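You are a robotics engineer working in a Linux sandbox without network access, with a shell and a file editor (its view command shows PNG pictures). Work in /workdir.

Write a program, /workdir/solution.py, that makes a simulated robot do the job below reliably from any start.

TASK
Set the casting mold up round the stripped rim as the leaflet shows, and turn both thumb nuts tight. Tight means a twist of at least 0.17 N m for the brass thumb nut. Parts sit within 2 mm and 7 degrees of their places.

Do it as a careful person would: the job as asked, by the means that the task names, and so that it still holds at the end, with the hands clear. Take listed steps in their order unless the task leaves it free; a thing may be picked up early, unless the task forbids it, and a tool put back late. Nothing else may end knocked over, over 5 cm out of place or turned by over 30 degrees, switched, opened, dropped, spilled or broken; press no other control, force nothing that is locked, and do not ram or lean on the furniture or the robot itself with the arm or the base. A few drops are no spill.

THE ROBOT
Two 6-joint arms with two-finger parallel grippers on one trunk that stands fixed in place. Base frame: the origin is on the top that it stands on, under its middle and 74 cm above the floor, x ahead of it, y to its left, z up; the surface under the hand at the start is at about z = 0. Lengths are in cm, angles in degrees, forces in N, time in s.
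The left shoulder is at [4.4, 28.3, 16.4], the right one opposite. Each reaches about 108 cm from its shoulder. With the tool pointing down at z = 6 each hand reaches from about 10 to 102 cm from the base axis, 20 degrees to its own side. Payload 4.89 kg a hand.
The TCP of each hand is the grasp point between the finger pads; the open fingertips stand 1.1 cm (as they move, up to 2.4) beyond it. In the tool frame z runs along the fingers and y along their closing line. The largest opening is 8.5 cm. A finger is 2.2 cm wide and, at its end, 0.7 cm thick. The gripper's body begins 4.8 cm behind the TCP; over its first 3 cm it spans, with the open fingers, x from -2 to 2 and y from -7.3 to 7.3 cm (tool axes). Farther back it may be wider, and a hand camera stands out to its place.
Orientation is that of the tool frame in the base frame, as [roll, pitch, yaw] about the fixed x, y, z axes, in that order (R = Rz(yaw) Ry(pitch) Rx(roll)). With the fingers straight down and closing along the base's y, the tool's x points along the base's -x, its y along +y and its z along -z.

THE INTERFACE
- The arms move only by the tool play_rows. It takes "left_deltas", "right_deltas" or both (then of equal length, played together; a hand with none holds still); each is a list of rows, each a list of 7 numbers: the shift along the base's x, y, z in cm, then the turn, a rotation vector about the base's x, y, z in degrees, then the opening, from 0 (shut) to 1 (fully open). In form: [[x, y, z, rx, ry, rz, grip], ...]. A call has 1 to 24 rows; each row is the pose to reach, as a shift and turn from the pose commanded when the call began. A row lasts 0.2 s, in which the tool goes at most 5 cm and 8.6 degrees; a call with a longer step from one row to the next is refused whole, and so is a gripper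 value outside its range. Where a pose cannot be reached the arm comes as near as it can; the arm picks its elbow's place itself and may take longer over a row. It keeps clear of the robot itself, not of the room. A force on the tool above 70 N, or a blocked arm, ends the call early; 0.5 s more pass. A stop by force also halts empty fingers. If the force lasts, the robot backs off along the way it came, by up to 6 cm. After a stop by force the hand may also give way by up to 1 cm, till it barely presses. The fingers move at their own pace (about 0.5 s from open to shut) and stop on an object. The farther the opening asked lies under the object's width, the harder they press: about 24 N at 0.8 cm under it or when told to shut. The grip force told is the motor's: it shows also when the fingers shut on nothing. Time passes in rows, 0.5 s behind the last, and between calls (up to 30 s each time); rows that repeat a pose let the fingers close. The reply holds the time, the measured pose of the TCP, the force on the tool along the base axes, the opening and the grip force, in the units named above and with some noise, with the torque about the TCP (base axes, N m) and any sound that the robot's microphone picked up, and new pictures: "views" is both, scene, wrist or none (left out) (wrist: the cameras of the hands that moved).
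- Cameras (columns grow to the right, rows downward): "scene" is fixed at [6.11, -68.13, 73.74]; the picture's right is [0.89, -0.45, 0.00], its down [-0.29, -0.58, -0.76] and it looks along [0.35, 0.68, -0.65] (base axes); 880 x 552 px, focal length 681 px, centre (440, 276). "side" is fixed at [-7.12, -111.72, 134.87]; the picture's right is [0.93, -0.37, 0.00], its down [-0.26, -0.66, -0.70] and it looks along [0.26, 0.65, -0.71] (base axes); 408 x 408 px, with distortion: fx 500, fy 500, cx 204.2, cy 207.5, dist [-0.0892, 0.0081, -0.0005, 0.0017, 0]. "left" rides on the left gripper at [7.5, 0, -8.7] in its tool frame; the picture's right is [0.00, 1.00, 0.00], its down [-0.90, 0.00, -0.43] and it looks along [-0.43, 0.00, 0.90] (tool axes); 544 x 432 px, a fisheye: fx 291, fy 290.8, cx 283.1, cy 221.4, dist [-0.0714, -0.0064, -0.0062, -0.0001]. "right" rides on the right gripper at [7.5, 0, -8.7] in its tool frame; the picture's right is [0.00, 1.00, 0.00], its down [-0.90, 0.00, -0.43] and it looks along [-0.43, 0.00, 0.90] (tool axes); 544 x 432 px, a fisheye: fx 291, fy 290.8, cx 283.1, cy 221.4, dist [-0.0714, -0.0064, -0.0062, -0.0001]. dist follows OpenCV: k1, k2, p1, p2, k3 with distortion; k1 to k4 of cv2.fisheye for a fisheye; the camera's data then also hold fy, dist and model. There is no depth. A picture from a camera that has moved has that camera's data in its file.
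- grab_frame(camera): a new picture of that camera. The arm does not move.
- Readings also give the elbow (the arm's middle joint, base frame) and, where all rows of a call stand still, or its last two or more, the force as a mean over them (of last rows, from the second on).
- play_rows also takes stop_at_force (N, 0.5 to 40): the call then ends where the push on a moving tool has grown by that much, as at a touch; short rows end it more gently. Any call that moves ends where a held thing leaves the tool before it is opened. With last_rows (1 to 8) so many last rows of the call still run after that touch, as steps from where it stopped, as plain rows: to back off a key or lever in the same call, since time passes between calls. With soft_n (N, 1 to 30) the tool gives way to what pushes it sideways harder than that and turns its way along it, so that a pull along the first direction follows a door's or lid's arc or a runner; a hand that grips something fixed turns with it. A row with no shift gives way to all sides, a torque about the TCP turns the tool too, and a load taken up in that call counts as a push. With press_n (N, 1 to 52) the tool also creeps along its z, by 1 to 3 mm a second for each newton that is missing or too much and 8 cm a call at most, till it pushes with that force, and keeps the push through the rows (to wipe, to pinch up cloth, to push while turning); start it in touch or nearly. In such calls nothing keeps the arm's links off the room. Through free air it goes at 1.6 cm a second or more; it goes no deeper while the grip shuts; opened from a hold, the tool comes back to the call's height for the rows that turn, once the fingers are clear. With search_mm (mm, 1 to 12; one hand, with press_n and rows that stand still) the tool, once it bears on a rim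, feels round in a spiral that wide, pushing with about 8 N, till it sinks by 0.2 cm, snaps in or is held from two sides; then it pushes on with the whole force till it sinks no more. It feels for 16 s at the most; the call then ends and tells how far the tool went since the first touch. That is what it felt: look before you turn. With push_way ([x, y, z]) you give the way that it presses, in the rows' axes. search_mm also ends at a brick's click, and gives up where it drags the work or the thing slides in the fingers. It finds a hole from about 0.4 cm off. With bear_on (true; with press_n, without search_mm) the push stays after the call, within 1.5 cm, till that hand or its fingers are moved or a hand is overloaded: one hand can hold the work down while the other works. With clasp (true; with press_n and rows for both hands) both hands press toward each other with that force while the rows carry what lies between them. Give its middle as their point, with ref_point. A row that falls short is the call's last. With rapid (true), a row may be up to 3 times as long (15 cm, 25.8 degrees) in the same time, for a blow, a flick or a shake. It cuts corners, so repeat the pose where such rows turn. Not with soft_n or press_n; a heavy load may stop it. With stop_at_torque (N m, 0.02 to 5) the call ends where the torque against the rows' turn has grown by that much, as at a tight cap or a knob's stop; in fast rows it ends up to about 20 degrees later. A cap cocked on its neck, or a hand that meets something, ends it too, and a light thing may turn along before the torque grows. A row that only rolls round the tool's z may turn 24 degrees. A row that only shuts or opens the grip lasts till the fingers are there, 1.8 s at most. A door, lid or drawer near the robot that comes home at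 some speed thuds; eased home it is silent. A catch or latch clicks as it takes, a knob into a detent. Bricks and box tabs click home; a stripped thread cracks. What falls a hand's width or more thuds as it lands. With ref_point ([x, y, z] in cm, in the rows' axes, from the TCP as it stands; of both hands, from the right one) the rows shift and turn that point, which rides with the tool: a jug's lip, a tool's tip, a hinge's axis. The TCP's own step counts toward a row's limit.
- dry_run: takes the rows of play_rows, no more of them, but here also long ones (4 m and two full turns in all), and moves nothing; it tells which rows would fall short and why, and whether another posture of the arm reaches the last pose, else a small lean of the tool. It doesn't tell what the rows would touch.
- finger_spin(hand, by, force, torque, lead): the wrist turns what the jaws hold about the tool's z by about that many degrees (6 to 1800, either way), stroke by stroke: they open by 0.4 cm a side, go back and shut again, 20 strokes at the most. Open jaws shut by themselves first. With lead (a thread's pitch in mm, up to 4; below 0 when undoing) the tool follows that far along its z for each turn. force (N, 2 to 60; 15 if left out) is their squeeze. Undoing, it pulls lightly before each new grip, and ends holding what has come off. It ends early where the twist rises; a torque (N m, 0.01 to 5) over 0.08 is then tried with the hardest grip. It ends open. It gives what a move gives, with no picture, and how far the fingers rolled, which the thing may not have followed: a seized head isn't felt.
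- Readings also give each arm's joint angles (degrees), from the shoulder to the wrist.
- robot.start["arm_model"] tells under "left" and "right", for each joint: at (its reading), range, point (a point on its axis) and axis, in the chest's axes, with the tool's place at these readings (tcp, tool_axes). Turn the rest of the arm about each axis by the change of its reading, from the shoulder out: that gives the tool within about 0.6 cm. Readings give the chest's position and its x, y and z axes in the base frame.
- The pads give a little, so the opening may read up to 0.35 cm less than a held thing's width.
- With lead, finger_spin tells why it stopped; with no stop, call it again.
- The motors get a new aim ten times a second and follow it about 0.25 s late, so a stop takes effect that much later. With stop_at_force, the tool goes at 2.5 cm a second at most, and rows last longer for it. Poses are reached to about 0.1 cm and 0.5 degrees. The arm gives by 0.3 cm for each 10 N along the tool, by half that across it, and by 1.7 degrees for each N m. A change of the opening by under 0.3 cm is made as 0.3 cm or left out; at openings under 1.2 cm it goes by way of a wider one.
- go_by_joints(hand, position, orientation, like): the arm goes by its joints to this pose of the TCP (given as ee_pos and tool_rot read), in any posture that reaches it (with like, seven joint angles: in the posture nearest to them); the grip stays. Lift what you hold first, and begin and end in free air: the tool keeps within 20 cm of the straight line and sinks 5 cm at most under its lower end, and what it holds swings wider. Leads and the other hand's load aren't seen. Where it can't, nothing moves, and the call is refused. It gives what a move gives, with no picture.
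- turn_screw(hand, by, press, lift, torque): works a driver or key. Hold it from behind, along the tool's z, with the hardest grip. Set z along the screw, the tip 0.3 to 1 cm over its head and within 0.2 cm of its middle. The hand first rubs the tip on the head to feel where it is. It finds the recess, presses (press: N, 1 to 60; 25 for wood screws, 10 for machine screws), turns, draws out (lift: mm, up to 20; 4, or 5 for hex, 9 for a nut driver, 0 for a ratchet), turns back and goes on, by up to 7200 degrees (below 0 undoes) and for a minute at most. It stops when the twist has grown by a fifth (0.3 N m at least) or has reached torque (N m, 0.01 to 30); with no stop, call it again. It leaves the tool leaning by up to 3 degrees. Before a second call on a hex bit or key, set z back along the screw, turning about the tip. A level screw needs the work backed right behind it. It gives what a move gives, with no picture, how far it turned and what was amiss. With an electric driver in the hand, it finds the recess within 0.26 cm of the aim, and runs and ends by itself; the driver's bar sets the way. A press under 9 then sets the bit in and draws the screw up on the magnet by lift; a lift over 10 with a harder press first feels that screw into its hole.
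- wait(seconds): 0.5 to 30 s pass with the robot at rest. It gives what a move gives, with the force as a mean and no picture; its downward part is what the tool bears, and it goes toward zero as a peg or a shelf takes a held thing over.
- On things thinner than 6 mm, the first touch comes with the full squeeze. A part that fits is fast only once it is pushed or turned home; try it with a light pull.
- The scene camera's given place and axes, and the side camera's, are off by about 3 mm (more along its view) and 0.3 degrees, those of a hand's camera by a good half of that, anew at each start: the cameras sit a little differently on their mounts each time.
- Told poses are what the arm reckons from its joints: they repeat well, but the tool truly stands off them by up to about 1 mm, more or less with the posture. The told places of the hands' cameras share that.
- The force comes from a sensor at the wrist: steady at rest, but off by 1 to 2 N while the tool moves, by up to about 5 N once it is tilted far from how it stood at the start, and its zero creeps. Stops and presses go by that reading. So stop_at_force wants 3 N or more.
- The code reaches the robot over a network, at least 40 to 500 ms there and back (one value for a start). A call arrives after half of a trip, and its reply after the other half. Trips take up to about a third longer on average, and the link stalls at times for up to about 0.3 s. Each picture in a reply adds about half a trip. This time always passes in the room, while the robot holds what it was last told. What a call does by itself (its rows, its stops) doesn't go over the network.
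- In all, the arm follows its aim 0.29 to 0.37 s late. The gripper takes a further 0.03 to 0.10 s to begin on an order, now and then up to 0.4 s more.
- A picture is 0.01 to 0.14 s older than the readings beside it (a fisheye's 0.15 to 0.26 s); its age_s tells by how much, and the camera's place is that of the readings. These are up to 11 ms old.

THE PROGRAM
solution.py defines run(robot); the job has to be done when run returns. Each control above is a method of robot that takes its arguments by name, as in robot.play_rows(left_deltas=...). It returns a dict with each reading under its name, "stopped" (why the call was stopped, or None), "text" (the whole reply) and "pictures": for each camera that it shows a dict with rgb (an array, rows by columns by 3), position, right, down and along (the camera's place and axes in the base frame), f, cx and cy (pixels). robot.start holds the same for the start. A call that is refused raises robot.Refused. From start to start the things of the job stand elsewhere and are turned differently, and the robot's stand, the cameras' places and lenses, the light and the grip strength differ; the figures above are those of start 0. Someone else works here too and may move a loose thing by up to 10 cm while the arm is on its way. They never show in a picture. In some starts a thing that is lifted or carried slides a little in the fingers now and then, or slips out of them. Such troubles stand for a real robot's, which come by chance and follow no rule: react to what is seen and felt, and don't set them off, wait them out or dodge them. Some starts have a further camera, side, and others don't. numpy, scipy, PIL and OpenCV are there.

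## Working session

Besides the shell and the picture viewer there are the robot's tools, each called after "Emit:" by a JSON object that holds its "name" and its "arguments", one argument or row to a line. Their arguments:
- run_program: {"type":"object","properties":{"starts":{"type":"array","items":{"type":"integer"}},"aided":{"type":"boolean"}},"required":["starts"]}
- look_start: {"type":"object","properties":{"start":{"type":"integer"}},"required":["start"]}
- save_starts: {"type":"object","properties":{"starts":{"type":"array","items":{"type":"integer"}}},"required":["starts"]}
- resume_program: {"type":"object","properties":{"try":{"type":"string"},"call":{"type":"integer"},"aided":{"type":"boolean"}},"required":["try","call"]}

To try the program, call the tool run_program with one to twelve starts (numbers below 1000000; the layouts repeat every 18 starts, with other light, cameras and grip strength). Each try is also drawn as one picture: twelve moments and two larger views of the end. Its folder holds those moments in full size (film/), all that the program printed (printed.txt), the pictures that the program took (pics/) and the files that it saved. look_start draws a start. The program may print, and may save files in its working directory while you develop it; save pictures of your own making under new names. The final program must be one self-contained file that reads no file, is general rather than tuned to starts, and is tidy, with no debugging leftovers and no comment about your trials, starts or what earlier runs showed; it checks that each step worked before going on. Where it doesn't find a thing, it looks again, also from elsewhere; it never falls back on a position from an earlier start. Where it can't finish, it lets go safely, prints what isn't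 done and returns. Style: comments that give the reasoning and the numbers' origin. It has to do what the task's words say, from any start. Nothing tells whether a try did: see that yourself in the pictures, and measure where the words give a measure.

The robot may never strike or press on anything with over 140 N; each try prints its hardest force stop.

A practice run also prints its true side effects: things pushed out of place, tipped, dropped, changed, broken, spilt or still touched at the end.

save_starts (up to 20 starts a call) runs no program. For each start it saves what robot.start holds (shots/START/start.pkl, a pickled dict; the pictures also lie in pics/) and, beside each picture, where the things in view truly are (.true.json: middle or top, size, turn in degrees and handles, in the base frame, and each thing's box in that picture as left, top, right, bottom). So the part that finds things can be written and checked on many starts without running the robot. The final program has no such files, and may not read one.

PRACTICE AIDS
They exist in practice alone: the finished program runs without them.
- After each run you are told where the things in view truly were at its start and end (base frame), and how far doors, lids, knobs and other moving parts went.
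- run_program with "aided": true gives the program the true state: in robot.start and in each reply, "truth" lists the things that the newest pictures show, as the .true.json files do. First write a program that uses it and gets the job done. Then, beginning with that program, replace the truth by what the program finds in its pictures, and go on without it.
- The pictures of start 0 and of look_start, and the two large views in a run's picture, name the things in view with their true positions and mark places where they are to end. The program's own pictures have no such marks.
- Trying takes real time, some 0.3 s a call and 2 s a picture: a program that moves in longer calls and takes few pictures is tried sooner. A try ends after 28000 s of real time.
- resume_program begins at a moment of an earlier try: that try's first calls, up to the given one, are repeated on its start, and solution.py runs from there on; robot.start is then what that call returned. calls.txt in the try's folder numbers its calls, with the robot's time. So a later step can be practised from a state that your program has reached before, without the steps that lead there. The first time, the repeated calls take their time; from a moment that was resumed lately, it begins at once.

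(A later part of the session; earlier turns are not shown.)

```bash
cd /workdir; cat src/0_header.py src/a_geometry.py src/b_parts.py
```

```text
import functools
import typing

import cv2
import numpy as np
from scipy import ndimage
from scipy.spatial import ConvexHull
from scipy.spatial.transform import Rotation

# ---------------------------------------------------------------------------
# Geometry (cm and degrees throughout)
# ---------------------------------------------------------------------------

X, Y, Z = np.eye(3)


def unit(v):
    return v / (np.linalg.norm(v, axis=-1, keepdims=True) + 1e-12)


def turn(vector):
    """The rotation matrix of a rotation vector."""
    return Rotation.from_rotvec(vector, degrees=True).as_matrix()


def turn_vector(matrix):
    return Rotation.from_matrix(matrix).as_rotvec(degrees=True)


def angle(a, b):
    return np.degrees(np.arctan2(np.linalg.norm(np.cross(a, b)), np.dot(a, b)))


def swing(a, b):
    """The smallest rotation that takes direction a to direction b."""
    return turn(unit(np.cross(a, b)) * angle(a, b))


def heading(v):
    return np.degrees(np.arctan2(v[1], v[0]))


def wrap(a):
    return (a + 180) % 360 - 180


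class Pose:
    """A rigid placement: p -> R p + t."""

    def __init__(self, t=(0, 0, 0), R=np.eye(3)):
        self.t, self.R = np.array(t, float), np.array(R, float)

    def __call__(self, points):
        return np.asarray(points) @ self.R.T + self.t

    def __matmul__(self, other):
        return Pose(self(other.t), self.R @ other.R)

    def inv(self):
        return Pose(-self.t @ self.R, self.R.T)

    def shifted(self, shift):
        return Pose(self.t + shift, self.R)

    def at_height(self, z):
        return Pose((*self.t[:2], z), self.R)

    def turned(self, R, about):
        return Pose(about + R @ (self.t - about), R @ self.R)

    @property
    def tilt(self):
        return angle(self.R[:, 2], Z)


def level(x, y, z, yaw=0.0):
    return Pose((x, y, z), turn(yaw * Z))


class Solid:
    """A convex body, kept as its planes and as points along its edges."""

    def __init__(self, corners, spacing=0.6):
        corners = np.array(corners, float)
        hull = ConvexHull(corners)
        planes = np.unique(hull.equations.round(5), axis=0)
        self.normals, self.offsets = planes[:, :3], planes[:, 3]
        pairs = {tuple(sorted((s[i], s[i - 1]))) for s in hull.simplices for i in range(3)}
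        self.points = np.vstack([corners] + [
            np.linspace(corners[a], corners[b], int(np.linalg.norm(corners[a] - corners[b]) / spacing) + 2)[1:-1]
            for a, b in sorted(pairs)])
        self.middle = corners.mean(0)
        self.radius = np.linalg.norm(corners - self.middle, axis=1).max()

    def distance(self, points, stretch=1.0):
        """How far points lie outside (at least); below zero inside. Gaps along z count stretch times."""
        return ((points @ self.normals.T + self.offsets) * np.where(abs(self.normals[:, 2]) > 0.99, stretch, 1)).max(1)

    def hides(self, points, eye):
        """Which points can't be seen from eye. Its own surface points stay in sight."""
        rate = (eye - points) @ self.normals.T
        rate[np.abs(rate) < 1e-9] = 1e-9
        cut = -(points @ self.normals.T + self.offsets + 0.015) / rate
        enter = np.where(rate < 0, cut, 0).max(1)
        leave = np.where(rate > 0, cut, 1).min(1)
        return np.maximum(enter, 0) < np.minimum(leave, 1)


def rectangle(x0, x1, y0, y1):
    return np.array([[x0, y0], [x1, y0], [x1, y1], [x0, y1]], float)


def polygon(x, y, radius, n, start=0.0):
    a = np.radians(start + np.arange(n) * 360 / n)
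    return np.c_[x + radius * np.cos(a), y + radius * np.sin(a)]


def at_height(outline, z):
    return np.c_[outline, np.full(len(outline), float(z))]


def prism(outline, z0, z1, spacing=0.6):
    return Solid(np.vstack([at_height(outline, z0), at_height(outline, z1)]), spacing)


class Shape:
    """What a thing looks like (edges) and the room it takes (solids), in its own axes.

    The origin is the middle of its underside and z is up when it is in place.
    """

    def __init__(self, size):
        self.size = np.array(size, float)
        self.face, self.face_height = [], size[2]     # its outline from above, then those of its windows
        self.middle = Z * size[2] / 2
        self.solids, self.lathes = [], []
        self.points, self.tangents = np.zeros((0, 3)), np.zeros((0, 3))

    def cloud(self):
        return np.vstack([solid.points for solid in self.solids])

    def add(self, points, tangents):
        self.points = np.vstack([self.points, points])
        self.tangents = np.vstack([self.tangents, np.broadcast_to(tangents, points.shape)])

    def line(self, a, b, spacing=0.25, trim=0.12):
        self.add(*along_line(np.array(a, float), np.array(b, float), spacing, trim))

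    def loop(self, outline, z, **options):
        corners = at_height(outline, z)
        for a, b in zip(corners, np.roll(corners, 1, 0)):
            self.line(a, b, **options)

    def uprights(self, outline, z0, z1, **options):
        for x, y in outline:
            self.line((x, y, z0), (x, y, z1), **options)

    def ring(self, x, y, z, radius):
        out = at_height(polygon(0, 0, 1, max(10, int(radius * 40))), 0)
        self.add(out * radius + (x, y, z), np.cross(Z, out))

    def lathe(self, x, y, *pieces):
        """A round body from convex pieces of its profile, each [(radius, z), ...] upward."""
        for piece in pieces:
            self.solids.append(Solid(np.vstack([at_height(polygon(x, y, r, 12), z) for r, z in piece]), 1.0))
        profile = [p for piece in pieces for p in piece]
        profile = [p for i, p in enumerate(profile) if i == 0 or p != profile[i - 1]]
        self.lathes.append((np.array([x, y, 0.0]), np.array([(0, profile[0][1]), *profile, (0, profile[-1][1])])))

    def edges(self, eye):
        """Points and directions of the edges that may show from eye."""
        found = [(self.points, self.tangents)]
        for centre, profile in self.lathes:
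            found += [(p + centre, t) for p, t in lathe_edges(profile, eye - centre)]
        return np.vstack([p for p, _ in found]), np.vstack([t for _, t in found])


def along_line(a, b, spacing, trim):
    length = np.linalg.norm(b - a)
    end = min(trim / length, 0.5)
    points = a + np.linspace(end, 1 - end, int(max(length - 2 * trim, 0) / spacing + 1.5))[:, None] * (b - a)
    return points, np.tile((b - a) / length, (len(points), 1))


def lathe_edges(profile, eye):
    """The outline of a round body as seen from eye, and its sharp rings."""
    normals = unit(np.diff(profile, axis=0)[:, ::-1] * (1, -1))
    away, bearing = np.hypot(*eye[:2]) + 1e-9, np.arctan2(eye[1], eye[0])
    for (r, z), below, above in zip(profile[1:-1], normals, normals[1:]):
        out = at_height(polygon(0, 0, 1, max(10, int(r * 45))), 0)
        sight = np.c_[out @ eye - r, np.full(len(out), eye[2] - z)]
        front_below, front_above = sight @ below > 0, sight @ above > 0
        sharp = below @ above < 0.5
        keep = (front_below | front_above) if sharp else (front_below != front_above)
        yield (out * r + z * Z)[keep], np.cross(Z, out)[keep]
    for (r0, z0), (r1, z1), (nr, nz) in zip(profile, profile[1:], normals):
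        cosine = (r0 - nz * (eye[2] - z0) / nr) / away if abs(nr) > 1e-6 else 2
        if abs(cosine) < 1:
            for a in (bearing + np.arccos(cosine), bearing - np.arccos(cosine)):
                out = np.array([np.cos(a), np.sin(a), 0])
                yield along_line(out * r0 + z0 * Z, out * r1 + z1 * Z, 0.15, 0.1)


class Body:
    """A shape at a pose."""

    def __init__(self, shape, pose):
        self.shape, self.pose = shape, pose

    @property
    def middle(self):
        return self.pose(self.shape.middle)

    def points(self):
        return self.pose(self.shape.cloud)

    def hides(self, points, eye):
        back = self.pose.inv()
        points, eye = back(points), back(eye)
        sight = unit(points - eye)
        hidden = np.zeros(len(points), bool)
        for solid in self.shape.solids:
            to = solid.middle - eye
            near = ~hidden & (to @ to - (sight @ to) ** 2 < solid.radius ** 2)
            if near.any():
                hidden[near] = solid.hides(points[near], eye)
        return hidden

    def distance(self, points, limit, stretch=1.0):
        """The least distance of points from it, or limit if that is smaller."""
        points, cloud, margin = self.pose.inv()(points), self.shape.cloud, max(limit, 0)
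        points = points[((points > cloud.min(0) - margin) & (points < cloud.max(0) + margin)).all(1)]
        for solid in self.shape.solids if len(points) else ():
            limit = min(limit, solid.distance(points, stretch).min())
        return limit


def clearance(movers, bodies, limit, stretch=1.0):
    """The least gap between movers and the bodies or the table, or limit if that is smaller."""
    for mover in movers:
        points = mover.points()
        limit = min(limit, stretch * points[:, 2].min())
        for body in bodies:
            others = body.points()
            if (others.min(0) < points.max(0) + limit).all() and (points.min(0) < others.max(0) + limit).all():
                limit = mover.distance(others, body.distance(points, limit, stretch), stretch)
    return limit


# ---------------------------------------------------------------------------
# The kit and the gripper. Sizes were measured on the parts, in close pictures
# and by touch. The mold's x runs from the domes' end to the cone's end.
# ---------------------------------------------------------------------------

SLAB_TOP, POST_TOP, WALL_TOP, STUD_TOP = 1.2, 5.2, 5.6, 7.8
PLATE_THICK, PIN_HIGH, FRAME_THICK = 1.2, 0.6, 0.8
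PLATE_SIZE = 9.9, 5.9, PLATE_THICK
STUD_X = 7.0
DOME_PINS, RIM_PIN, CONE_PIN = ((-3.2, 1.8), (-3.2, -1.8)), (-0.4, 0.0), (3.1, 0.0)
STAND_SLOTS, STAND_FLOOR = (-5.1, -1.7, 1.7, 5.1), 0.4
BOARD_THICK = 0.6


def base_shape():
    shape = Shape((17.2, 10.0, STUD_TOP))
    slab = rectangle(-8.57, 8.57, -4.97, 4.97)
    shape.face, shape.face_height = [slab], SLAB_TOP
    shape.loop(slab, SLAB_TOP, spacing=0.35)
    shape.solids.append(prism(slab, 0, SLAB_TOP, 1.0))
    post = np.array([[4.4, 2.4], [5.0, 2.4], [5.0, 2.9], [5.6, 2.9], [5.6, 2.4], [6.2, 2.4],
                     [6.2, 4.2], [4.4, 4.2], [4.4, 3.6], [4.9, 3.6], [4.9, 3.0], [4.4, 3.0]])
    for sx in (1, -1):
        for sy in (1, -1):
            shape.loop(post * (sx, sy), POST_TOP, spacing=0.28, trim=0.15)
            shape.uprights(post[[0, 1, 4, 5, 6, 7, 8, 11]] * (sx, sy), SLAB_TOP, POST_TOP, spacing=0.6, trim=0.3)
            for block in ((4.4, 5.0, 2.4, 3.0), (5.6, 6.2, 2.4, 4.2), (4.4, 6.2, 3.6, 4.2), (4.9, 6.2, 2.9, 4.2)):
                shape.solids.append(prism(rectangle(*block) * (sx, sy), SLAB_TOP, POST_TOP, 1.0))
        spacer = polygon(sx * STUD_X, 0, 0.65, 6, 30)
        shape.loop(spacer, WALL_TOP)
        shape.solids.append(prism(spacer, SLAB_TOP, WALL_TOP, 1.0))
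        shape.lathe(sx * STUD_X, 0, [(0.29, WALL_TOP), (0.29, STUD_TOP)])
    return shape


def plate_shape():
    shape = Shape(PLATE_SIZE)
    corner = np.array([[4.95, 2.35], [4.35, 2.35], [4.35, 2.95]])
    outline = np.vstack([corner, corner[::-1] * (-1, 1), -corner, corner[::-1] * (1, -1)])
    shape.face = [outline]
    shape.loop(outline, PLATE_THICK)
    shape.loop(outline, 0, spacing=0.4)
    shape.solids += [prism(rectangle(-4.95, 4.95, -2.35, 2.35), 0, PLATE_THICK),
                     prism(rectangle(-4.35, 4.35, -2.95, 2.95), 0, PLATE_THICK)]
    return with_pins(shape)


def with_pins(shape):
    for x, y in (*DOME_PINS, RIM_PIN, CONE_PIN):
        shape.lathe(x, y, [(0.22, PLATE_THICK), (0.22, PLATE_THICK + PIN_HIGH)])
    return shape


def wall_shape(length):
    shape = Shape((length, 0.5, 4.4))
    outline = rectangle(-length / 2, length / 2, -0.25, 0.25)
    shape.loop(outline, 4.4, spacing=0.15)
    shape.loop(outline, 0, spacing=0.15)
    shape.uprights(outline, 0, 4.4, spacing=0.2)
    shape.solids.append(prism(outline, 0, 4.4))
    return shape


def frame_shape():
    shape = Shape((16.0, 8.2, FRAME_THICK))
    outline, window = shape.face = rectangle(-8, 8, -4.1, 4.1), rectangle(-4.8, 4.8, -2.8, 2.8)
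    for z, spacing in ((FRAME_THICK, 0.25), (0, 0.4)):
        shape.loop(outline, z, spacing=spacing, trim=0.6)
        shape.loop(window, z, spacing=spacing)
    for s in (1, -1):
        shape.ring(s * STUD_X, 0, FRAME_THICK, 0.38)
        shape.solids += [prism(rectangle(4.8, 8, -4.1, 4.1) * s, 0, FRAME_THICK),
                         prism(rectangle(-8, 8, 2.8, 4.1) * s, 0, FRAME_THICK)]
    return shape


def round_shape(*pieces, bore=None):
    radius, height = max(r for piece in pieces for r, _ in piece), pieces[-1][-1][1]
    shape = Shape((2 * radius, 2 * radius, height))
    shape.face = [polygon(0, 0, radius, 24)]
    shape.lathe(0, 0, *pieces)
    if bore:
        shape.ring(0, 0, height, bore)
    return shape


def stand_shape():
    """The walls' stand: its slots run along x, like the walls in it."""
    shape = Shape((11.6, 12.8, 1.4))
    outline = rectangle(-5.8, 5.8, -6.4, 6.4)
    shape.face = [outline]
    shape.loop(outline, 1.4, spacing=0.4)
    shape.solids.append(prism(outline, 0, 1.4, 1.0))
    return shape


def leaflet_shape():
    """The leaflet leans back along x. From above, only the strip along its foot shows true."""
    shape = Shape((27, 42, 27))
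    shape.face, shape.face_height = [rectangle(0, 3, -21, 21)], 0
    shape.solids.append(Solid([(x, y, z) for x, z in ((0, 0), (13.7, 27), (27, 0)) for y in (-21, 21)], 2.0))
    return shape


LEAFLET, PINS = leaflet_shape(), with_pins(Shape(PLATE_SIZE))
BASE, PLATE, FRAME, STAND = base_shape(), plate_shape(), frame_shape(), stand_shape()
SHORT_WALL, LONG_WALL = wall_shape(5.7), wall_shape(9.7)
DOME = round_shape([(0.7, 0), (0.7, 1.1), (0.66, 1.27), (0.54, 1.42), (0.35, 1.54), (0.12, 1.6)])
RIM = round_shape([(1.8, 0), (1.8, 1.8)], bore=0.3)
CONE = round_shape([(0.72, 0), (0.72, 1.0)], [(0.72, 1.0), (1.2, 2.4), (1.2, 3.2)])
NUT = round_shape([(0.7, 0), (0.7, 0.4)], [(1.22, 0.4), (1.22, 1.4)], bore=0.31)

FULL_OPEN = 8.53


def fingertip(opening):
    """How far the fingertips stand beyond the TCP; they swing on a linkage."""
    return np.interp(opening, (0, 1.4, 2.5, 3.6, 5.0, 6.0, 7.0, 8.1, 8.53),
                     (2.38, 2.39, 2.36, 2.28, 2.08, 1.88, 1.60, 1.22, 1.07))


@functools.cache
def gripper_shape(opening, camera):
    """The hand in the tool's axes: pads, links, body, wrist, the box opposite the camera, and that."""
    shape = Shape((0, 0, 0))
    inner, tip = opening / 2, fingertip(opening)
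    root = tip - 3.75
    for s in (1, -1):
        links = [(1.3, inner, root), (1.3, inner + 1.4, root), (1.3, inner + 3.1, root - 0.8),
                 (1.3, 6.3 + 0.03 * opening, -6.2 - 0.3 * opening), (1.9, 3.7, -9.0), (1.9, 0.6, -9.0),
                 (1.9, 0.4 + 0.45 * inner, root - 2.6)]
        shape.solids += [
            prism(rectangle(-1.1, 1.1, s * inner, s * (inner + 0.75)), root, tip, 0.4),
            prism(rectangle(-0.85, 0.85, s * (inner + 0.7), s * (inner + 1.35)), root, tip - 0.55),
            Solid([(side * x, s * y, z) for x, y, z in links for side in (1, -1)], 1.5)]
    shape.solids += [prism(rectangle(-2, 2, -3.9, 3.9), -8.0, -4.8, 2.0),
                     prism(polygon(0, 0, 4.2, 8), -28.0, -7.8, 3.0),
                     prism(rectangle(-5.6, 0, -2.2, 2.2), -12.0, -8.0, 2.0)]
    if camera:
        shape.solids.append(prism(rectangle(3, 9.3, -2.2, 2.2), -11.8, -8.0, 2.0))
    return shape


def gripper(pose, opening, camera=True):
    return Body(gripper_shape(round(float(opening), 1), camera), pose)

cat: src/0_header.py: No such file or directory
```

```bash
cd /workdir; cat src/c_vision.py src/d_finding.py
```

```text
# ---------------------------------------------------------------------------
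# Measuring: a shape's edges are laid over the pictures and moved till they fit
# ---------------------------------------------------------------------------

class View:
    """One picture of a hand's fisheye camera."""

    def __init__(self, picture, mount, own_hand):
        self.image = np.asarray(picture["rgb"], np.float32)
        axes = np.array([picture["right"], picture["down"], picture["along"]]).T
        self.told = Pose(picture["position"], Rotation.from_matrix(axes).as_matrix())
        self.pose = self.told @ mount
        self.focal = np.array([picture["f"], picture.get("fy", picture["f"])])
        self.centre = np.array([picture["cx"], picture["cy"]])
        self.bend = np.r_[np.array(picture["dist"])[::-1], 1.0]
        self.own_hand = own_hand

    def project(self, points):
        p = (points - self.pose.t) @ self.pose.R
        off = np.hypot(p[..., 0], p[..., 1]) + 1e-9
        theta = np.minimum(np.arctan2(off, p[..., 2]), 1.3)
        return self.centre + self.focal * p[..., :2] * (theta * np.polyval(self.bend, theta ** 2) / off)[..., None]

    def within(self, pixels, border=4):
        """Inside the picture and its round field, which is 282 px in radius."""
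        size = np.array(self.image.shape[1::-1])
        return (((pixels > border) & (pixels < size - 1 - border)).all(-1)
                & (np.linalg.norm(pixels - self.centre, axis=-1) < 276 - border))

    def sees(self, points, bodies=()):
        seen = self.within(self.project(points))
        for body in (self.own_hand, *bodies):
            if seen.any():
                seen[seen] = ~body.hides(points[seen], self.pose.t)
        return seen

    def sample(self, pixels):
        pixels = pixels.astype(np.float32)
        return cv2.remap(self.image, pixels[..., 0], pixels[..., 1], cv2.INTER_LINEAR,
                         borderMode=cv2.BORDER_REPLICATE)

    def edges(self, body, others=()):
        """The body's edge points in sight: where they are, their pixels and the normals there."""
        points, tangents = body.shape.edges(body.pose.inv()(self.pose.t))
        points, tangents = body.pose(points), tangents @ body.pose.R.T
        seen = self.sees(points, (body, *others))
        points, tangents = points[seen], tangents[seen]
        pixels = self.project(points)
        along = self.project(points + 0.01 * tangents) - pixels
        # An edge that points at the camera has no length in the picture.
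        keep = np.linalg.norm(along, axis=1) > 0.2 * 0.01 * self.focal[0] / np.linalg.norm(points - self.pose.t, axis=1)
        return points[keep], pixels[keep], unit(along[keep])[:, ::-1] * (-1, 1)

    def nearest_edge(self, pixels, normals, reach):
        """Along each normal, the offset (px) and the steepness of the likeliest change in colour."""
        steps = np.arange(-reach - 1.5, reach + 1.51, 0.25)
        line = pixels[:, None] + steps[:, None] * normals[:, None]
        aside = 0.7 * normals[:, None, ::-1] * (-1, 1)
        profile = (self.sample(line - aside) + self.sample(line) + self.sample(line + aside)) / 3
        slope = 4 * np.linalg.norm(ndimage.gaussian_filter1d(profile, 2.5, axis=1, order=1), axis=2)
        mid = slope[:, 6:-6]
        peaks = (mid >= slope[:, 5:-7]) & (mid >= slope[:, 7:-5])
        merit = np.sqrt(mid) * peaks * np.exp(-0.5 * (steps[6:-6] / (0.9 * reach)) ** 2)
        best, rows = merit.argmax(1) + 6, np.arange(len(pixels))
        a, b, c = (slope[rows, best + k] for k in (-1, 0, 1))
        offset = steps[best] + 0.25 * np.clip(0.5 * (a - c) / np.minimum(a - 2 * b + c, -1e-6), -1, 1)
        return offset, b * peaks.any(1)


def crowded(pixels, normals):
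    """Edges with a parallel one under 2.5 px away: blur runs the two together."""
    gap = pixels[:, None] - pixels
    across = np.abs((gap * normals[:, None]).sum(2))
    close = ((gap ** 2).sum(2) < 20) & (np.abs(normals @ normals.T) > 0.95)
    return (close & (across > 0.8) & (across < 2.5)).any(1)


# How far each of a pose's six numbers (shift, then turn, in the thing's own
# axes) is expected to be off before the fit.
FIXED = np.full(6, 1e-4)
FLAT = np.array([1, 1, 0.06, 0.1, 0.1, 10])
ARM = np.array([0.03, 0.03, 0.03, 0.03, 0.03, 0.03])      # from one posture to the next
MOUNT = np.array([0.2, 0.2, 0.2, 0.2, 0.2, 0.2])          # a camera on its mount, as the maker gives it


def nudged(pose, step, about):
    R = turn(step[3:])
    return pose @ Pose(step[:3] + about - R @ about, R)


def fit(views, bodies, slack, others=(), view_slack=FIXED, mount_slack=FIXED, reaches=(4, 3, 2, 1.5, 1.5)):
    """Move the bodies (and, as far as their slack allows, the views) till edges and pictures agree.

    Returns each body's support, the share of its edge points in sight that lie
    within 0.8 px of an edge in the picture, and the turn and shift common to
    all views, which is the error of the camera's mount.
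    """
    body_start, view_start = [b.pose for b in bodies], [v.pose for v in views]
    spread = np.concatenate([*slack, *[view_slack] * len(views), mount_slack])
    steps = np.zeros((len(bodies) + len(views) + 1, 6))
    for reach in reaches:
        rows, misses, weights, owners = [np.zeros((0, steps.size))], [[]], [[]], [[]]
        for k, view in enumerate(views):
            for j, body in enumerate(bodies):
                points, pixels, normals = view.edges(body, [b for b in (*bodies, *others) if b is not body])
                if len(points) < 3:
                    continue
                offset, steepness = view.nearest_edge(pixels, normals, reach)
                pull = np.stack([((view.project(points + 0.01 * e) - pixels) * normals).sum(1) for e in (X, Y, Z)], 1) * 100
                row = np.zeros((len(points), len(steps), 6))
                row[:, j] = np.c_[pull @ body.pose.R, np.radians(np.cross(points - body.middle, pull)) @ body.pose.R]
                row[:, -1] = row[:, len(bodies) + k] = -np.c_[
                    pull @ view.pose.R, np.radians(np.cross(points - view.pose.t, pull)) @ view.pose.R]
                rows.append(row.reshape(len(points), -1))
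                misses.append(offset)
                # Grain makes slopes of up to about 2 levels a pixel.
                weights.append(np.clip((steepness - 2) / 6, 0, 1) * np.where(crowded(pixels, normals), 0.2, 1))
                owners.append(np.where(steepness > 2.5, j, -1 - j))
        rows, misses, weights, owners = np.vstack(rows), *map(np.concatenate, (misses, weights, owners))
        change = np.zeros(steps.size)
        for _ in range(6):
            left = misses - rows @ change
            # Neighbouring points err together, so each counts as good to 0.7 px only.
            w = weights / (1 + (left / (0.35 * reach)) ** 2) ** 2 / 0.7 ** 2
            change = np.linalg.solve(rows.T @ (rows * w[:, None]) + np.diag(spread ** -2.0),
                                     rows.T @ (w * misses) - steps.ravel() / spread ** 2)
        steps += change.reshape(steps.shape)
        for body, start, step in zip(bodies, body_start, steps):
            body.pose = nudged(start, step, body.shape.middle)
        for view, start, step in zip(views, view_start, steps[len(bodies):]):
            view.pose = nudged(start, step + steps[-1], np.zeros(3))
    good = np.abs(misses - rows @ change) < 0.8
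    support = [(good & (owners == j)).sum() / (((owners == j) | (owners == -1 - j)).sum() + 5) for j in range(len(bodies))]
    return support, nudged(Pose(), steps[-1], np.zeros(3))


# ---------------------------------------------------------------------------
# Finding: several pictures are merged into a view from above, and searched
# for each thing's colour within its outline
# ---------------------------------------------------------------------------

def colours(rgb):
    """Brightness, blue over red, and green over both. As logarithms, the last two hardly mind shade."""
    r, g, b = np.moveaxis(np.log(rgb + 8), -1, 0)
    return np.stack([(r + g + b) / 3, b - r, g - (r + b) / 2], -1)


# The lowest and the highest colour of each thing, from deep shade to glare.
YELLOW = (3.6, -2.6, 0.17), (5.6, -0.4, 1.2)
WHITE = (4.7, -0.15, -0.04), (5.6, 0.15, 0.05)
BLUE = (3.0, 0.3, -0.06), (5.4, 1.4, 0.12)
COLOURS = {
    BASE: WHITE, LEAFLET: WHITE, DOME: YELLOW, NUT: YELLOW,
    PLATE: ((3.2, -0.4, 0.22), (5.5, 0.2, 0.8)),
    CONE: ((3.0, -2.4, -1.0), (5.5, -0.25, -0.13)),
    RIM: ((4.2, -0.55, 0.02), (5.6, -0.05, 0.14)),
    FRAME: ((3.0, -0.15, -0.04), (4.7, 0.2, 0.05)),
    STAND: ((3.4, -0.9, -0.02), (5.1, -0.25, 0.12)),
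}
COLOUR_NOISE = np.array([0.2, 0.08, 0.04])


def likeness(colour, limits):
    beyond = np.maximum(np.maximum(limits[0] - colour, colour - limits[1]), 0) / COLOUR_NOISE
    return np.exp(-0.5 * (beyond ** 2).sum(-1)).astype(np.float32)


class TopView:
    """An area at one height, as the median of the pictures: what is higher or lower, and glare, fade out."""

    def __init__(self, views, area, height, cell):
        self.cell, self.height = cell, height
        self.grid = np.stack(np.meshgrid(np.arange(*area[:2], cell), np.arange(*area[2:], cell), [height]), -1)[:, :, 0]
        sparse = self.grid[::4, ::4]
        layers = []
        for view in views:
            seen = ndimage.binary_erosion(view.sees(sparse.reshape(-1, 3)).reshape(sparse.shape[:2]), border_value=1)
            seen = np.kron(seen, np.ones((4, 4), bool))[:len(self.grid), :self.grid.shape[1]]
            layers.append(np.where(seen[..., None], colours(view.sample(view.project(self.grid))), np.inf))
        layers = np.sort(layers, 0)
        count = np.isfinite(layers).sum(0, keepdims=True)
        median = sum(np.take_along_axis(layers, k, 0)[0] for k in ((count - 1) // 2, count // 2)) / 2
        self.seen = count[0, ..., 0] > 0
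        self.colour = median[tuple(ndimage.distance_transform_edt(~self.seen, return_indices=True)[1])]
        # Edges as vectors of the doubled angle, so that it doesn't matter which side is the lighter.
        scaled = self.colour / COLOUR_NOISE
        gy, gx = (ndimage.gaussian_filter(scaled, (1.2, 1.2, 0), order=o) for o in ((1, 0, 0), (0, 1, 0)))
        power = (gx ** 2 + gy ** 2).sum(-1) + 0.25 ** 2
        self.edges = [(e.sum(-1) / power * self.seen).astype(np.float32) for e in (gx ** 2 - gy ** 2, 2 * gx * gy)]

    def merit(self, shape, yaw, colour):
        """At every place, how well the shape's outline, turned by yaw, lies on edges and holds its colour."""
        outlines = [turn(yaw * Z)[:2, :2] @ outline.T / self.cell for outline in shape.face]
        half = int(np.abs(outlines[0]).max()) + 2
        inside, *edges = np.zeros((3, 2 * half + 1, 2 * half + 1), np.float32)
        cv2.fillPoly(inside, [(16 * (o.T + half)).astype(np.int32) for o in outlines], 1.0, shift=4)
        for outline in outlines:
            for a, b in zip(outline.T, np.roll(outline.T, 1, 0)):
                columns, rows = np.rint(np.linspace(a, b, int(np.linalg.norm(b - a)) + 2) + half).astype(int).T
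                across = 2 * np.radians(heading(b - a) + 90)
                edges[0][rows, columns], edges[1][rows, columns] = np.cos(across), np.sin(across)
        total = lambda image, kernel: cv2.filter2D(image, -1, kernel, borderType=cv2.BORDER_CONSTANT)
        return (np.maximum(sum(map(total, self.edges, edges)) / np.hypot(*edges).sum(), 0)
                * total(colour, inside / inside.sum()))

    def matches(self, shape, yaws):
        """The likeliest places of a shape, the best first, as (merit, pose)."""
        colour = likeness(self.colour, COLOURS[shape]) * self.seen
        merits = np.array([self.merit(shape, yaw, colour) for yaw in yaws])
        merit = merits.max(0)
        peaks = (merit == ndimage.maximum_filter(merit, int(min(shape.size[:2]) / self.cell) | 1)) & (merit > 0.05)
        return [(merit[i, j], level(*self.grid[i, j, :2], self.height - shape.face_height, yaws[merits[:, i, j].argmax()]))
                for i, j in sorted(zip(*peaks.nonzero()), key=lambda at: -merit[at])]

    def centre_of(self, shape, near):
        """The middle of the patch of a small part's colour, whichever way the part lies."""
        weight = likeness(self.colour, COLOURS[shape]) * self.seen
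        for _ in range(2):
            close = weight * (np.linalg.norm(self.grid[..., :2] - near[:2], axis=-1) < 0.8 * shape.size[2]) + 1e-9
            near = np.tensordot(close, self.grid, 2) / close.sum()
        return near

    def board(self):
        """The blue board that the kit lies on, as far as it is in view."""
        blue = ndimage.binary_opening(likeness(self.colour, BLUE) * self.seen > 0.5, iterations=3)
        labels = ndimage.label(blue)[0]
        points = self.grid[labels == np.bincount(labels.ravel(), blue.ravel()).argmax()][:, :2]
        shape = Shape((0, 0, BOARD_THICK))
        shape.solids.append(prism(cv2.boxPoints(cv2.minAreaRect(points.astype(np.float32))), -1, BOARD_THICK, 0.5))
        return Body(shape, Pose())
```

```bash
cd /workdir; cat src/e_hands.py src/f_bench.py
```

```text
# ---------------------------------------------------------------------------
# The hands
# ---------------------------------------------------------------------------

DOWN = np.diag([-1.0, 1.0, -1.0])             # fingers down, camera toward the robot
CAMERA_AT, CAMERA_TILT = np.array([7.5, 0.0, -8.8]), 25.4
NEAREST = 26.0          # nearer to its own first joint, a hand that points down meets its arm
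HIGH = 34.0             # the fingers then pass over the leaflet (27 high) and all else on the table


class Trouble(Exception):
    """A step didn't go as it should; it may be tried again."""


def pointing(yaw, lean=0.0):
    """Fingers down, turned by yaw; a lean above 0 swings the camera's side up."""
    return turn(yaw * Z) @ turn(lean * Y) @ DOWN


def yaw_and_lean(R):
    """Split an orientation into a turn about the vertical and the rotation vector of its lean."""
    lean = swing(-Z, R[:, 2])
    return heading(-(lean.T @ R)[:, 0]), turn_vector(lean)


class Hand:
    def __init__(self, robot, name, readings):
        self.robot, self.name, self.readings = robot, name, readings
        self.side = 1 if name == "left" else -1
        model = robot.start["arm_model"][name]
        self.pivot = np.array(model["point"][0][:2]) + robot.start["chest position"][:2]
        self.offset = abs((np.array(model["tcp"]) - model["point"][0]) @ model["axis"][1])
        self.mount = None           # the camera's error on its mount, once it is measured
        self.aim = self.pose        # the commanded pose, which rows count from
        self.opening = self.width   # the commanded opening

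    def read(self, name):
        return np.array(self.readings[f"{self.name}_{name}"], float)

    @property
    def pose(self):
        return Pose(self.read("ee_pos"), Rotation.from_euler("xyz", self.read("tool_rot"), degrees=True).as_matrix())

    @property
    def width(self):
        return float(self.read("width"))

    def call(self, control, **arguments):
        reply = getattr(self.robot, control)(**arguments)
        self.readings.update(reply)
        log_call(self, control, arguments, reply)  # DEBUG
        return reply

    def bearing(self, point):
        """The heading of the arm when its wrist is over that point."""
        reach = point[:2] - self.pivot
        return heading(reach) + self.side * np.degrees(np.arcsin(min(self.offset / np.linalg.norm(reach), 1)))

    def roll(self, pose):
        """About how far the wrist is rolled at that pose; it ends at 175 degrees either way."""
        return wrap(yaw_and_lean(pose.R)[0] - self.bearing(pose(-24 * Z)))

    def distance(self, point):
        return np.linalg.norm(point[:2] - self.pivot)

    def reachable(self, pose):
        """That pose, pushed out of the ring round the arm's foot that the hand can't enter."""
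        out = np.append(unit(pose.t[:2] - self.pivot), 0)
        return pose.shifted(out * max(NEAREST - self.distance(pose.t), 0))

    def way(self, start, goal, step):
        """Poses after start on the way to goal, rolling the way round that the wrist can."""
        yaws = [self.roll(p) + self.bearing(p(-24 * Z)) for p in (start, goal)]
        leans = [yaw_and_lean(p.R)[1] for p in (start, goal)]
        turning = abs(yaws[1] - yaws[0]) + np.linalg.norm(leans[1] - leans[0])
        length = np.linalg.norm(goal.t - start.t)
        count = int(max(length / step, turning / 8.0)) + 1
        poses = [Pose(start.t + s * (goal.t - start.t),
                      turn(leans[0] + s * (leans[1] - leans[0])) @ pointing(yaws[0] + s * (yaws[1] - yaws[0])))
                 for s in np.arange(1, count) / count]
        return [*(map(self.reachable, poses) if length > 10 else poses), goal]

    def rows(self, poses):
        grip = float(np.clip(self.opening / FULL_OPEN, 0, 1))
        return {f"{self.name}_deltas": [[*map(float, p.t - self.aim.t), *map(float, turn_vector(p.R @ self.aim.R.T)), grip]
                                        for p in poses]}

    def reaches(self, *goals):
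        if any(abs(self.roll(goal)) > 165 for goal in goals):
            return False
        poses = self.way(self.aim, goals[0], 20)
        rows = self.rows([*poses[:-1][::6], *goals])
        return "fall short" not in self.robot.dry_run(**rows)["text"]

    def play(self, poses, picture=False, **options):
        """Follow poses; 22 rows a call keep its turn under 180 degrees. Tells why it ended early, if it did."""
        for first in range(0, len(poses), 22):
            part = poses[first:first + 22]
            last = picture and first + 22 >= len(poses)
            reply = self.call("play_rows", **self.rows(part), **options, **({"views": "wrist"} if last else {}))
            trouble = reply["stopped"] or ("can't reach" if "out of reach" in reply["text"] else None)
            # A call that ends early leaves the hand commanded to where it is.
            self.aim = self.pose if trouble or "press_n" in options else part[-1]
            if trouble:
                return trouble

    def move(self, *goals, settle=0, picture=False):
        """Move through free air. The arm follows 0.3 s late, so it waits a row at each corner."""
        poses = []
        for start, goal in zip((self.aim, *goals), goals):
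            if np.abs(goal.t - start.t).max() > 0.01 or np.abs(goal.R - start.R).max() > 0.001:
                poses += poses[-1:] + self.way(start, goal, 4.2)
        trouble = self.play((poses or [self.aim]) + [goals[-1]] * settle, picture)
        if trouble:
            raise Trouble(f"the {self.name} hand: {trouble}")

    def look(self, *goals):
        """Move and take a picture; it is up to 0.26 s old, so the hand first stands for three rows."""
        self.move(*goals, settle=3, picture=True)
        view = View(self.readings["pictures"][self.name], self.mount or Pose(), gripper(self.pose, self.width, False))
        log_view(self, view)  # DEBUG
        return view

    def feel(self, *legs):
        """Move along legs of (goal, cm a row) till something is touched; True if it was."""
        poses = []
        for start, (goal, step) in zip((self.aim, *(goal for goal, _ in legs)), legs):
            poses += self.way(start, goal, step)
        return bool(self.play(poses + poses[-1:], stop_at_force=4))

    def search(self):
        """Feel round for the hole that the held part just missed, and push the part in."""
        self.play([self.aim] * 3, press_n=8, search_mm=3)

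    def set_opening(self, opening):
        self.opening = opening
        self.play([self.aim] * 2)

    def park(self, angle):
        """Swing the arm outward round its foot to that angle from straight ahead, high up."""
        now = self.side * heading(self.aim.t[:2] - self.pivot)
        if now < angle - 5:
            stops = [self.side * a for a in (0, 30, 55, 85, 112) if now + 10 < a <= angle] or [self.side * angle]
            self.move(self.aim.at_height(HIGH), *(self.on_arc(a) for a in stops))

    def unpark(self):
        now = self.side * heading(self.aim.t[:2] - self.pivot)
        self.move(self.aim, *(self.on_arc(self.side * a) for a in (85, 55, 30, 0) if a < now - 10))

    def on_arc(self, angle):
        return Pose((*(self.pivot + 37 * turn(angle * Z)[:2, 0]), HIGH), pointing(angle))


# ---------------------------------------------------------------------------
# What is known of the table, and how it is learned from pictures
# ---------------------------------------------------------------------------

class Kind(typing.NamedTuple):
    name: str
    width: float        # between the pads
    tip: float          # the fingertips' height over the part's underside
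    yaws: tuple         # how the hand may be turned against the part
    entry: float        # how high over its seat the part meets posts, pin or stud
    rest: float = 0.0   # how high over its seat it is let go


ANY = tuple(range(0, 360, 15))
KINDS = {
    PLATE: Kind("plate", 5.9, 0.25, (0, 180), POST_TOP - SLAB_TOP),
    # Across its whole width, so that a touch on the studs doesn't tip it.
    FRAME: Kind("frame", 8.2, 0.15, (0, 180), STUD_TOP - WALL_TOP),
    CONE: Kind("cone", 2.4, 1.6, ANY, PIN_HIGH),
    RIM: Kind("rim", 3.5, 0.4, ANY, PIN_HIGH),
    # A nut's collar slips over the stud, and its thread begins 0.6 above the frame.
    NUT: Kind("nut", 2.4, 0.4, ANY, STUD_TOP - WALL_TOP - FRAME_THICK, rest=0.6),
    DOME: Kind("dome", 1.4, 0.3, ANY, PIN_HIGH),
    # No finger fits between a short wall and the cone or stud, so it is held by its ends.
    # The fingers then meet the posts, and it slides the last 0.7 down its slots by itself.
    SHORT_WALL: Kind("short wall", 5.7, 3.3, (90, 270), POST_TOP - SLAB_TOP, rest=0.7),
    LONG_WALL: Kind("long wall", 0.5, 3.15, (0, 180), POST_TOP - SLAB_TOP),
}
ROUND, WALLS = (CONE, RIM, NUT, DOME), (SHORT_WALL, LONG_WALL)
LYING = {DOME: 90, CONE: 80}        # the tilt of a part that has fallen over

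# The leaflet's order, with each part's seat in the base's axes.
PLATE_TOP = SLAB_TOP + PLATE_THICK
STEPS = [(PLATE, level(0, 0, SLAB_TOP)),
         *((DOME, level(*pin, PLATE_TOP)) for pin in DOME_PINS),
         (RIM, level(*RIM_PIN, PLATE_TOP)),
         (CONE, level(*CONE_PIN, PLATE_TOP)),
         *((SHORT_WALL, level(x, 0, SLAB_TOP, 90)) for x in (-5.3, 5.3)),
         *((LONG_WALL, level(0, y, SLAB_TOP)) for y in (3.3, -3.3)),
         (FRAME, level(0, 0, WALL_TOP)),
         *((NUT, level(x, 0, WALL_TOP + FRAME_THICK)) for x in (-STUD_X, STUD_X))]

TABLE = 7, 57, -48, 44      # the part of the table that is searched: x from, to, y from, to
COARSE = 6, 4, 3, 2, 1.5, 1.5   # the reaches (px) of a fit that may begin 0.4 cm off
FOUND = 0.55                # a thing in its true place has a support of 0.7 to 0.95, a wrong place under 0.45


def levelled(pose):
    return Pose(pose.t, turn(heading(pose.R[:, 0]) * Z))


def resting(shape, R, xy, floor):
    """The pose of a part turned by R, with its middle over xy and its lowest point on the floor."""
    return Pose((*(xy[:2] - (R @ shape.middle)[:2]), floor - (shape.cloud @ R[2]).min()), R)


def lying(shape, yaw):
    return turn(yaw * Z) @ turn(LYING[shape] * Y)


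def apart(a, b):
    return np.linalg.norm(a[:2] - b[:2])


class Bench:
    def __init__(self):
        self.board = self.leaflet = self.base = self.stand = None
        self.loose = []         # parts that wait for their turn
        self.placed = []        # (shape, pose in the base's axes)
        self.ruled_out = []     # (shape, point) where a close look showed no such part

    def built(self):
        return [Body(shape, self.base.pose @ pose) for shape, pose in self.placed]

    def things(self, but=None):
        things = [self.board, self.leaflet, self.base, self.stand, *self.loose, *self.built()]
        return [thing for thing in things if thing and thing is not but]

    def floor(self, xy, but=None):
        """The height of what a part at xy would rest on."""
        tops = [0.0]
        for thing in self.things(but):
            for solid in thing.shape.solids if thing.shape not in (LEAFLET, *WALLS) else ():
                at = thing.pose.inv()(np.append(xy[:2], thing.pose(solid.middle)[2]))
                if solid.radius > 4 and solid.distance(at[None])[0] < 0:
                    tops.append(thing.pose(solid.points)[:, 2].max())
        return max(tops)

    def seat(self, shape, pose):
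        """A seat's place on the table. The pins go with the plate, which has a little play in the base."""
        if shape in (DOME, RIM, CONE):
            pose = self.placed[0][1] @ pose.shifted(-SLAB_TOP * Z)
        return self.base.pose @ pose

    def find_fixtures(self, views):
        low = TopView(views, TABLE, BOARD_THICK, 0.2)
        self.board = low.board()
        # It stands behind the work and faces the robot.
        leaflets = low.matches(LEAFLET, np.arange(-30, 31, 2))
        self.leaflet = Body(LEAFLET, leaflets[0][1]) if leaflets else None
        top = TopView(views, TABLE, BOARD_THICK + SLAB_TOP, 0.2)
        self.base = self.best_fit(views, BASE, top, self.built() if self.base else ())
        if not self.base:
            raise Trouble("the mold's base is not in sight")
        # The base is alike at both ends; the leaflet shows the cone's end to the right.
        if self.base.pose.R[1, 0] > 0:
            self.base.pose = self.base.pose @ level(0, 0, 0, 180)
        self.stand = self.best_fit(views, STAND, top, ())

    def best_fit(self, views, shape, top, others):
        for _, pose in top.matches(shape, np.arange(0, 180, 4))[:3]:
            body = Body(shape, pose.at_height(BOARD_THICK))
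            if fit(views, [body], [FLAT], others, 2 * ARM)[0][0] > FOUND:
                return body

    def find_parts(self, views):
        """Find, to about 0.4 cm, all parts that are still to be placed. Bigger ones go first,
        as a nut also looks like a dome."""
        top = {height: TopView(views, TABLE, height, 0.2) for height in (1.7, 3.0)}
        self.loose = [part for part in self.loose if part.shape in WALLS]
        for shape in (PLATE, FRAME, *ROUND):
            self.loose += [Body(shape, pose.at_height(self.floor(pose.t)))
                           for pose in self.unclaimed(top[3.0 if shape is CONE else 1.7], shape)[:self.missing(shape)]]
        self.loose = [part for part in self.loose if part.shape not in WALLS]
        for y in STAND_SLOTS if self.stand else ():
            walls = [Body(shape, self.stand.pose @ level(0, y, STAND_FLOOR)) for shape in WALLS]
            slack = np.array([0.3, 0.2, 0.1, 0.1, 0.1, 1])
            support, wall = max(((fit(views, [wall], [slack], [self.stand], reaches=(2, 1.5))[0][0], wall)
                                 for wall in walls), key=lambda pair: pair[0])
            log("slot", y, KINDS[wall.shape].name, round(support, 2))  # DEBUG
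            if support > FOUND and self.missing(wall.shape):
                self.loose.append(wall)

    def missing(self, shape):
        return sum(s is shape for s, _ in STEPS[len(self.placed):])

    def unclaimed(self, top, shape, but=None):
        """Likely places of a part, the best first, without those known to be something else."""
        found = []
        for merit, pose in top.matches(shape, [0] if shape in ROUND else np.arange(0, 180, 4)):
            taken = [(thing.middle, thing.shape.size[0] / 2 + 0.4) for thing in self.things(but)
                     if thing.shape is shape or COLOURS.get(thing.shape) is COLOURS[shape]]
            taken += [(point, 1.5) for ruled_out, point in self.ruled_out if ruled_out is shape]
            printed = self.leaflet and self.leaflet.distance(pose.t[None] + Z, 1) < 0
            if not printed and all(apart(point, pose.t) > radius for point, radius in taken):
                # The base and the stand have edges and colours of their own.
                found.append((merit * (0.6 if self.floor(pose.t, but) > 1 else 1), pose))
        return [pose for _, pose in sorted(found, key=lambda pair: -pair[0])]

    def guesses(self, part, views):
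        """Poses from which to fit a part, by pictures of the place where it was or of a hand's width round it."""
        shape = part.shape
        if shape in WALLS:
            yield [part.pose]
            return
        reach = 11 + shape.size[0] / 2
        x, y, _ = part.middle
        top = TopView(views, (x - reach, x + reach, y - reach, y + reach), part.points()[:, 2].max() - 0.4,
                      0.12 if shape in ROUND else 0.2)
        for pose in self.unclaimed(top, shape, part)[:3]:
            at = top.centre_of(shape, pose.t) if shape in LYING else pose.t
            floor = self.floor(at, part)
            yield [resting(shape, R, at, floor)
                   for R in (pose.R, *(lying(shape, yaw) for yaw in range(0, 360, 30) if shape in LYING))]

    def locate(self, part, views):
        """Measure a loose part's pose in close pictures; False if it isn't in them."""
        others = [thing for thing in self.things(part) if thing.shape is not LEAFLET and thing is not self.board]
        slack = np.array([0.6, 0.6, 0.4, 6, 6, 8])
        for poses in self.guesses(part, views):
            bodies = [Body(part.shape, pose) for pose in poses]
            supports = [fit(views, [body], [slack], others, ARM, reaches=COARSE)[0][0] for body in bodies]
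            best = bodies[np.argmax(supports)]
            log("  locate", views[0].number, KINDS[part.shape].name, show(best.pose), np.round(supports, 2).tolist())  # DEBUG
            if max(supports) < FOUND:
                continue
            # A tilt that lifts one end by under 0.25 is noise.
            if best.pose.tilt < 45 and np.sin(np.radians(best.pose.tilt)) * part.shape.size[:2].min() < 0.25:
                best.pose = levelled(best.pose)
                floor = self.floor(best.middle, part)
                if part.shape not in WALLS and abs(best.pose.t[2] - floor) < 0.3:
                    best.pose = best.pose.at_height(floor)
                fit(views, [best], [np.array([0.3, 0.3, 0.03, 0.05, 0.05, 3])], others, ARM, reaches=(2, 1.5, 1.5))
            if part.shape is PLATE:
                ends = [best.pose, best.pose @ level(0, 0, 0, 180)]
                pins = [fit(views, [Body(PINS, pose)], [FIXED], reaches=(1.5,))[0][0] for pose in ends]
                log("  pins", np.round(pins, 2))  # DEBUG
                best.pose = ends[np.argmax(pins)]
            part.pose = best.pose
            return True
        return False

    def measure(self, views, others, view_slack=FIXED, reaches=(3, 2, 1.5, 1.5)):
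        """Measure the base afresh, since it stands loose, and the plate in it while its pins are needed."""
        built = self.built()
        base = Body(BASE, levelled(self.base.pose))
        bodies, slacks = [base], [np.array([0.2, 0.2, 0.05, 0.12, 0.12, 1.0])]
        if 0 < len(built) < 5:
            bodies.append(built.pop(0))
            slacks.append(np.array([0.1, 0.1, 0.05, 0.12, 0.12, 0.7]))
        support, _ = fit(views, bodies, slacks, [*built, *others], view_slack, reaches=reaches)
        log("  measure", views[0].number, show(base.pose), np.round(support, 2))  # DEBUG
        if support[0] < 0.45:
            raise Trouble("the base is not where it was")
        self.base = base
        if len(bodies) > 1:
            self.placed[0] = PLATE, levelled(base.pose.inv() @ bodies[1].pose).at_height(SLAB_TOP)
```

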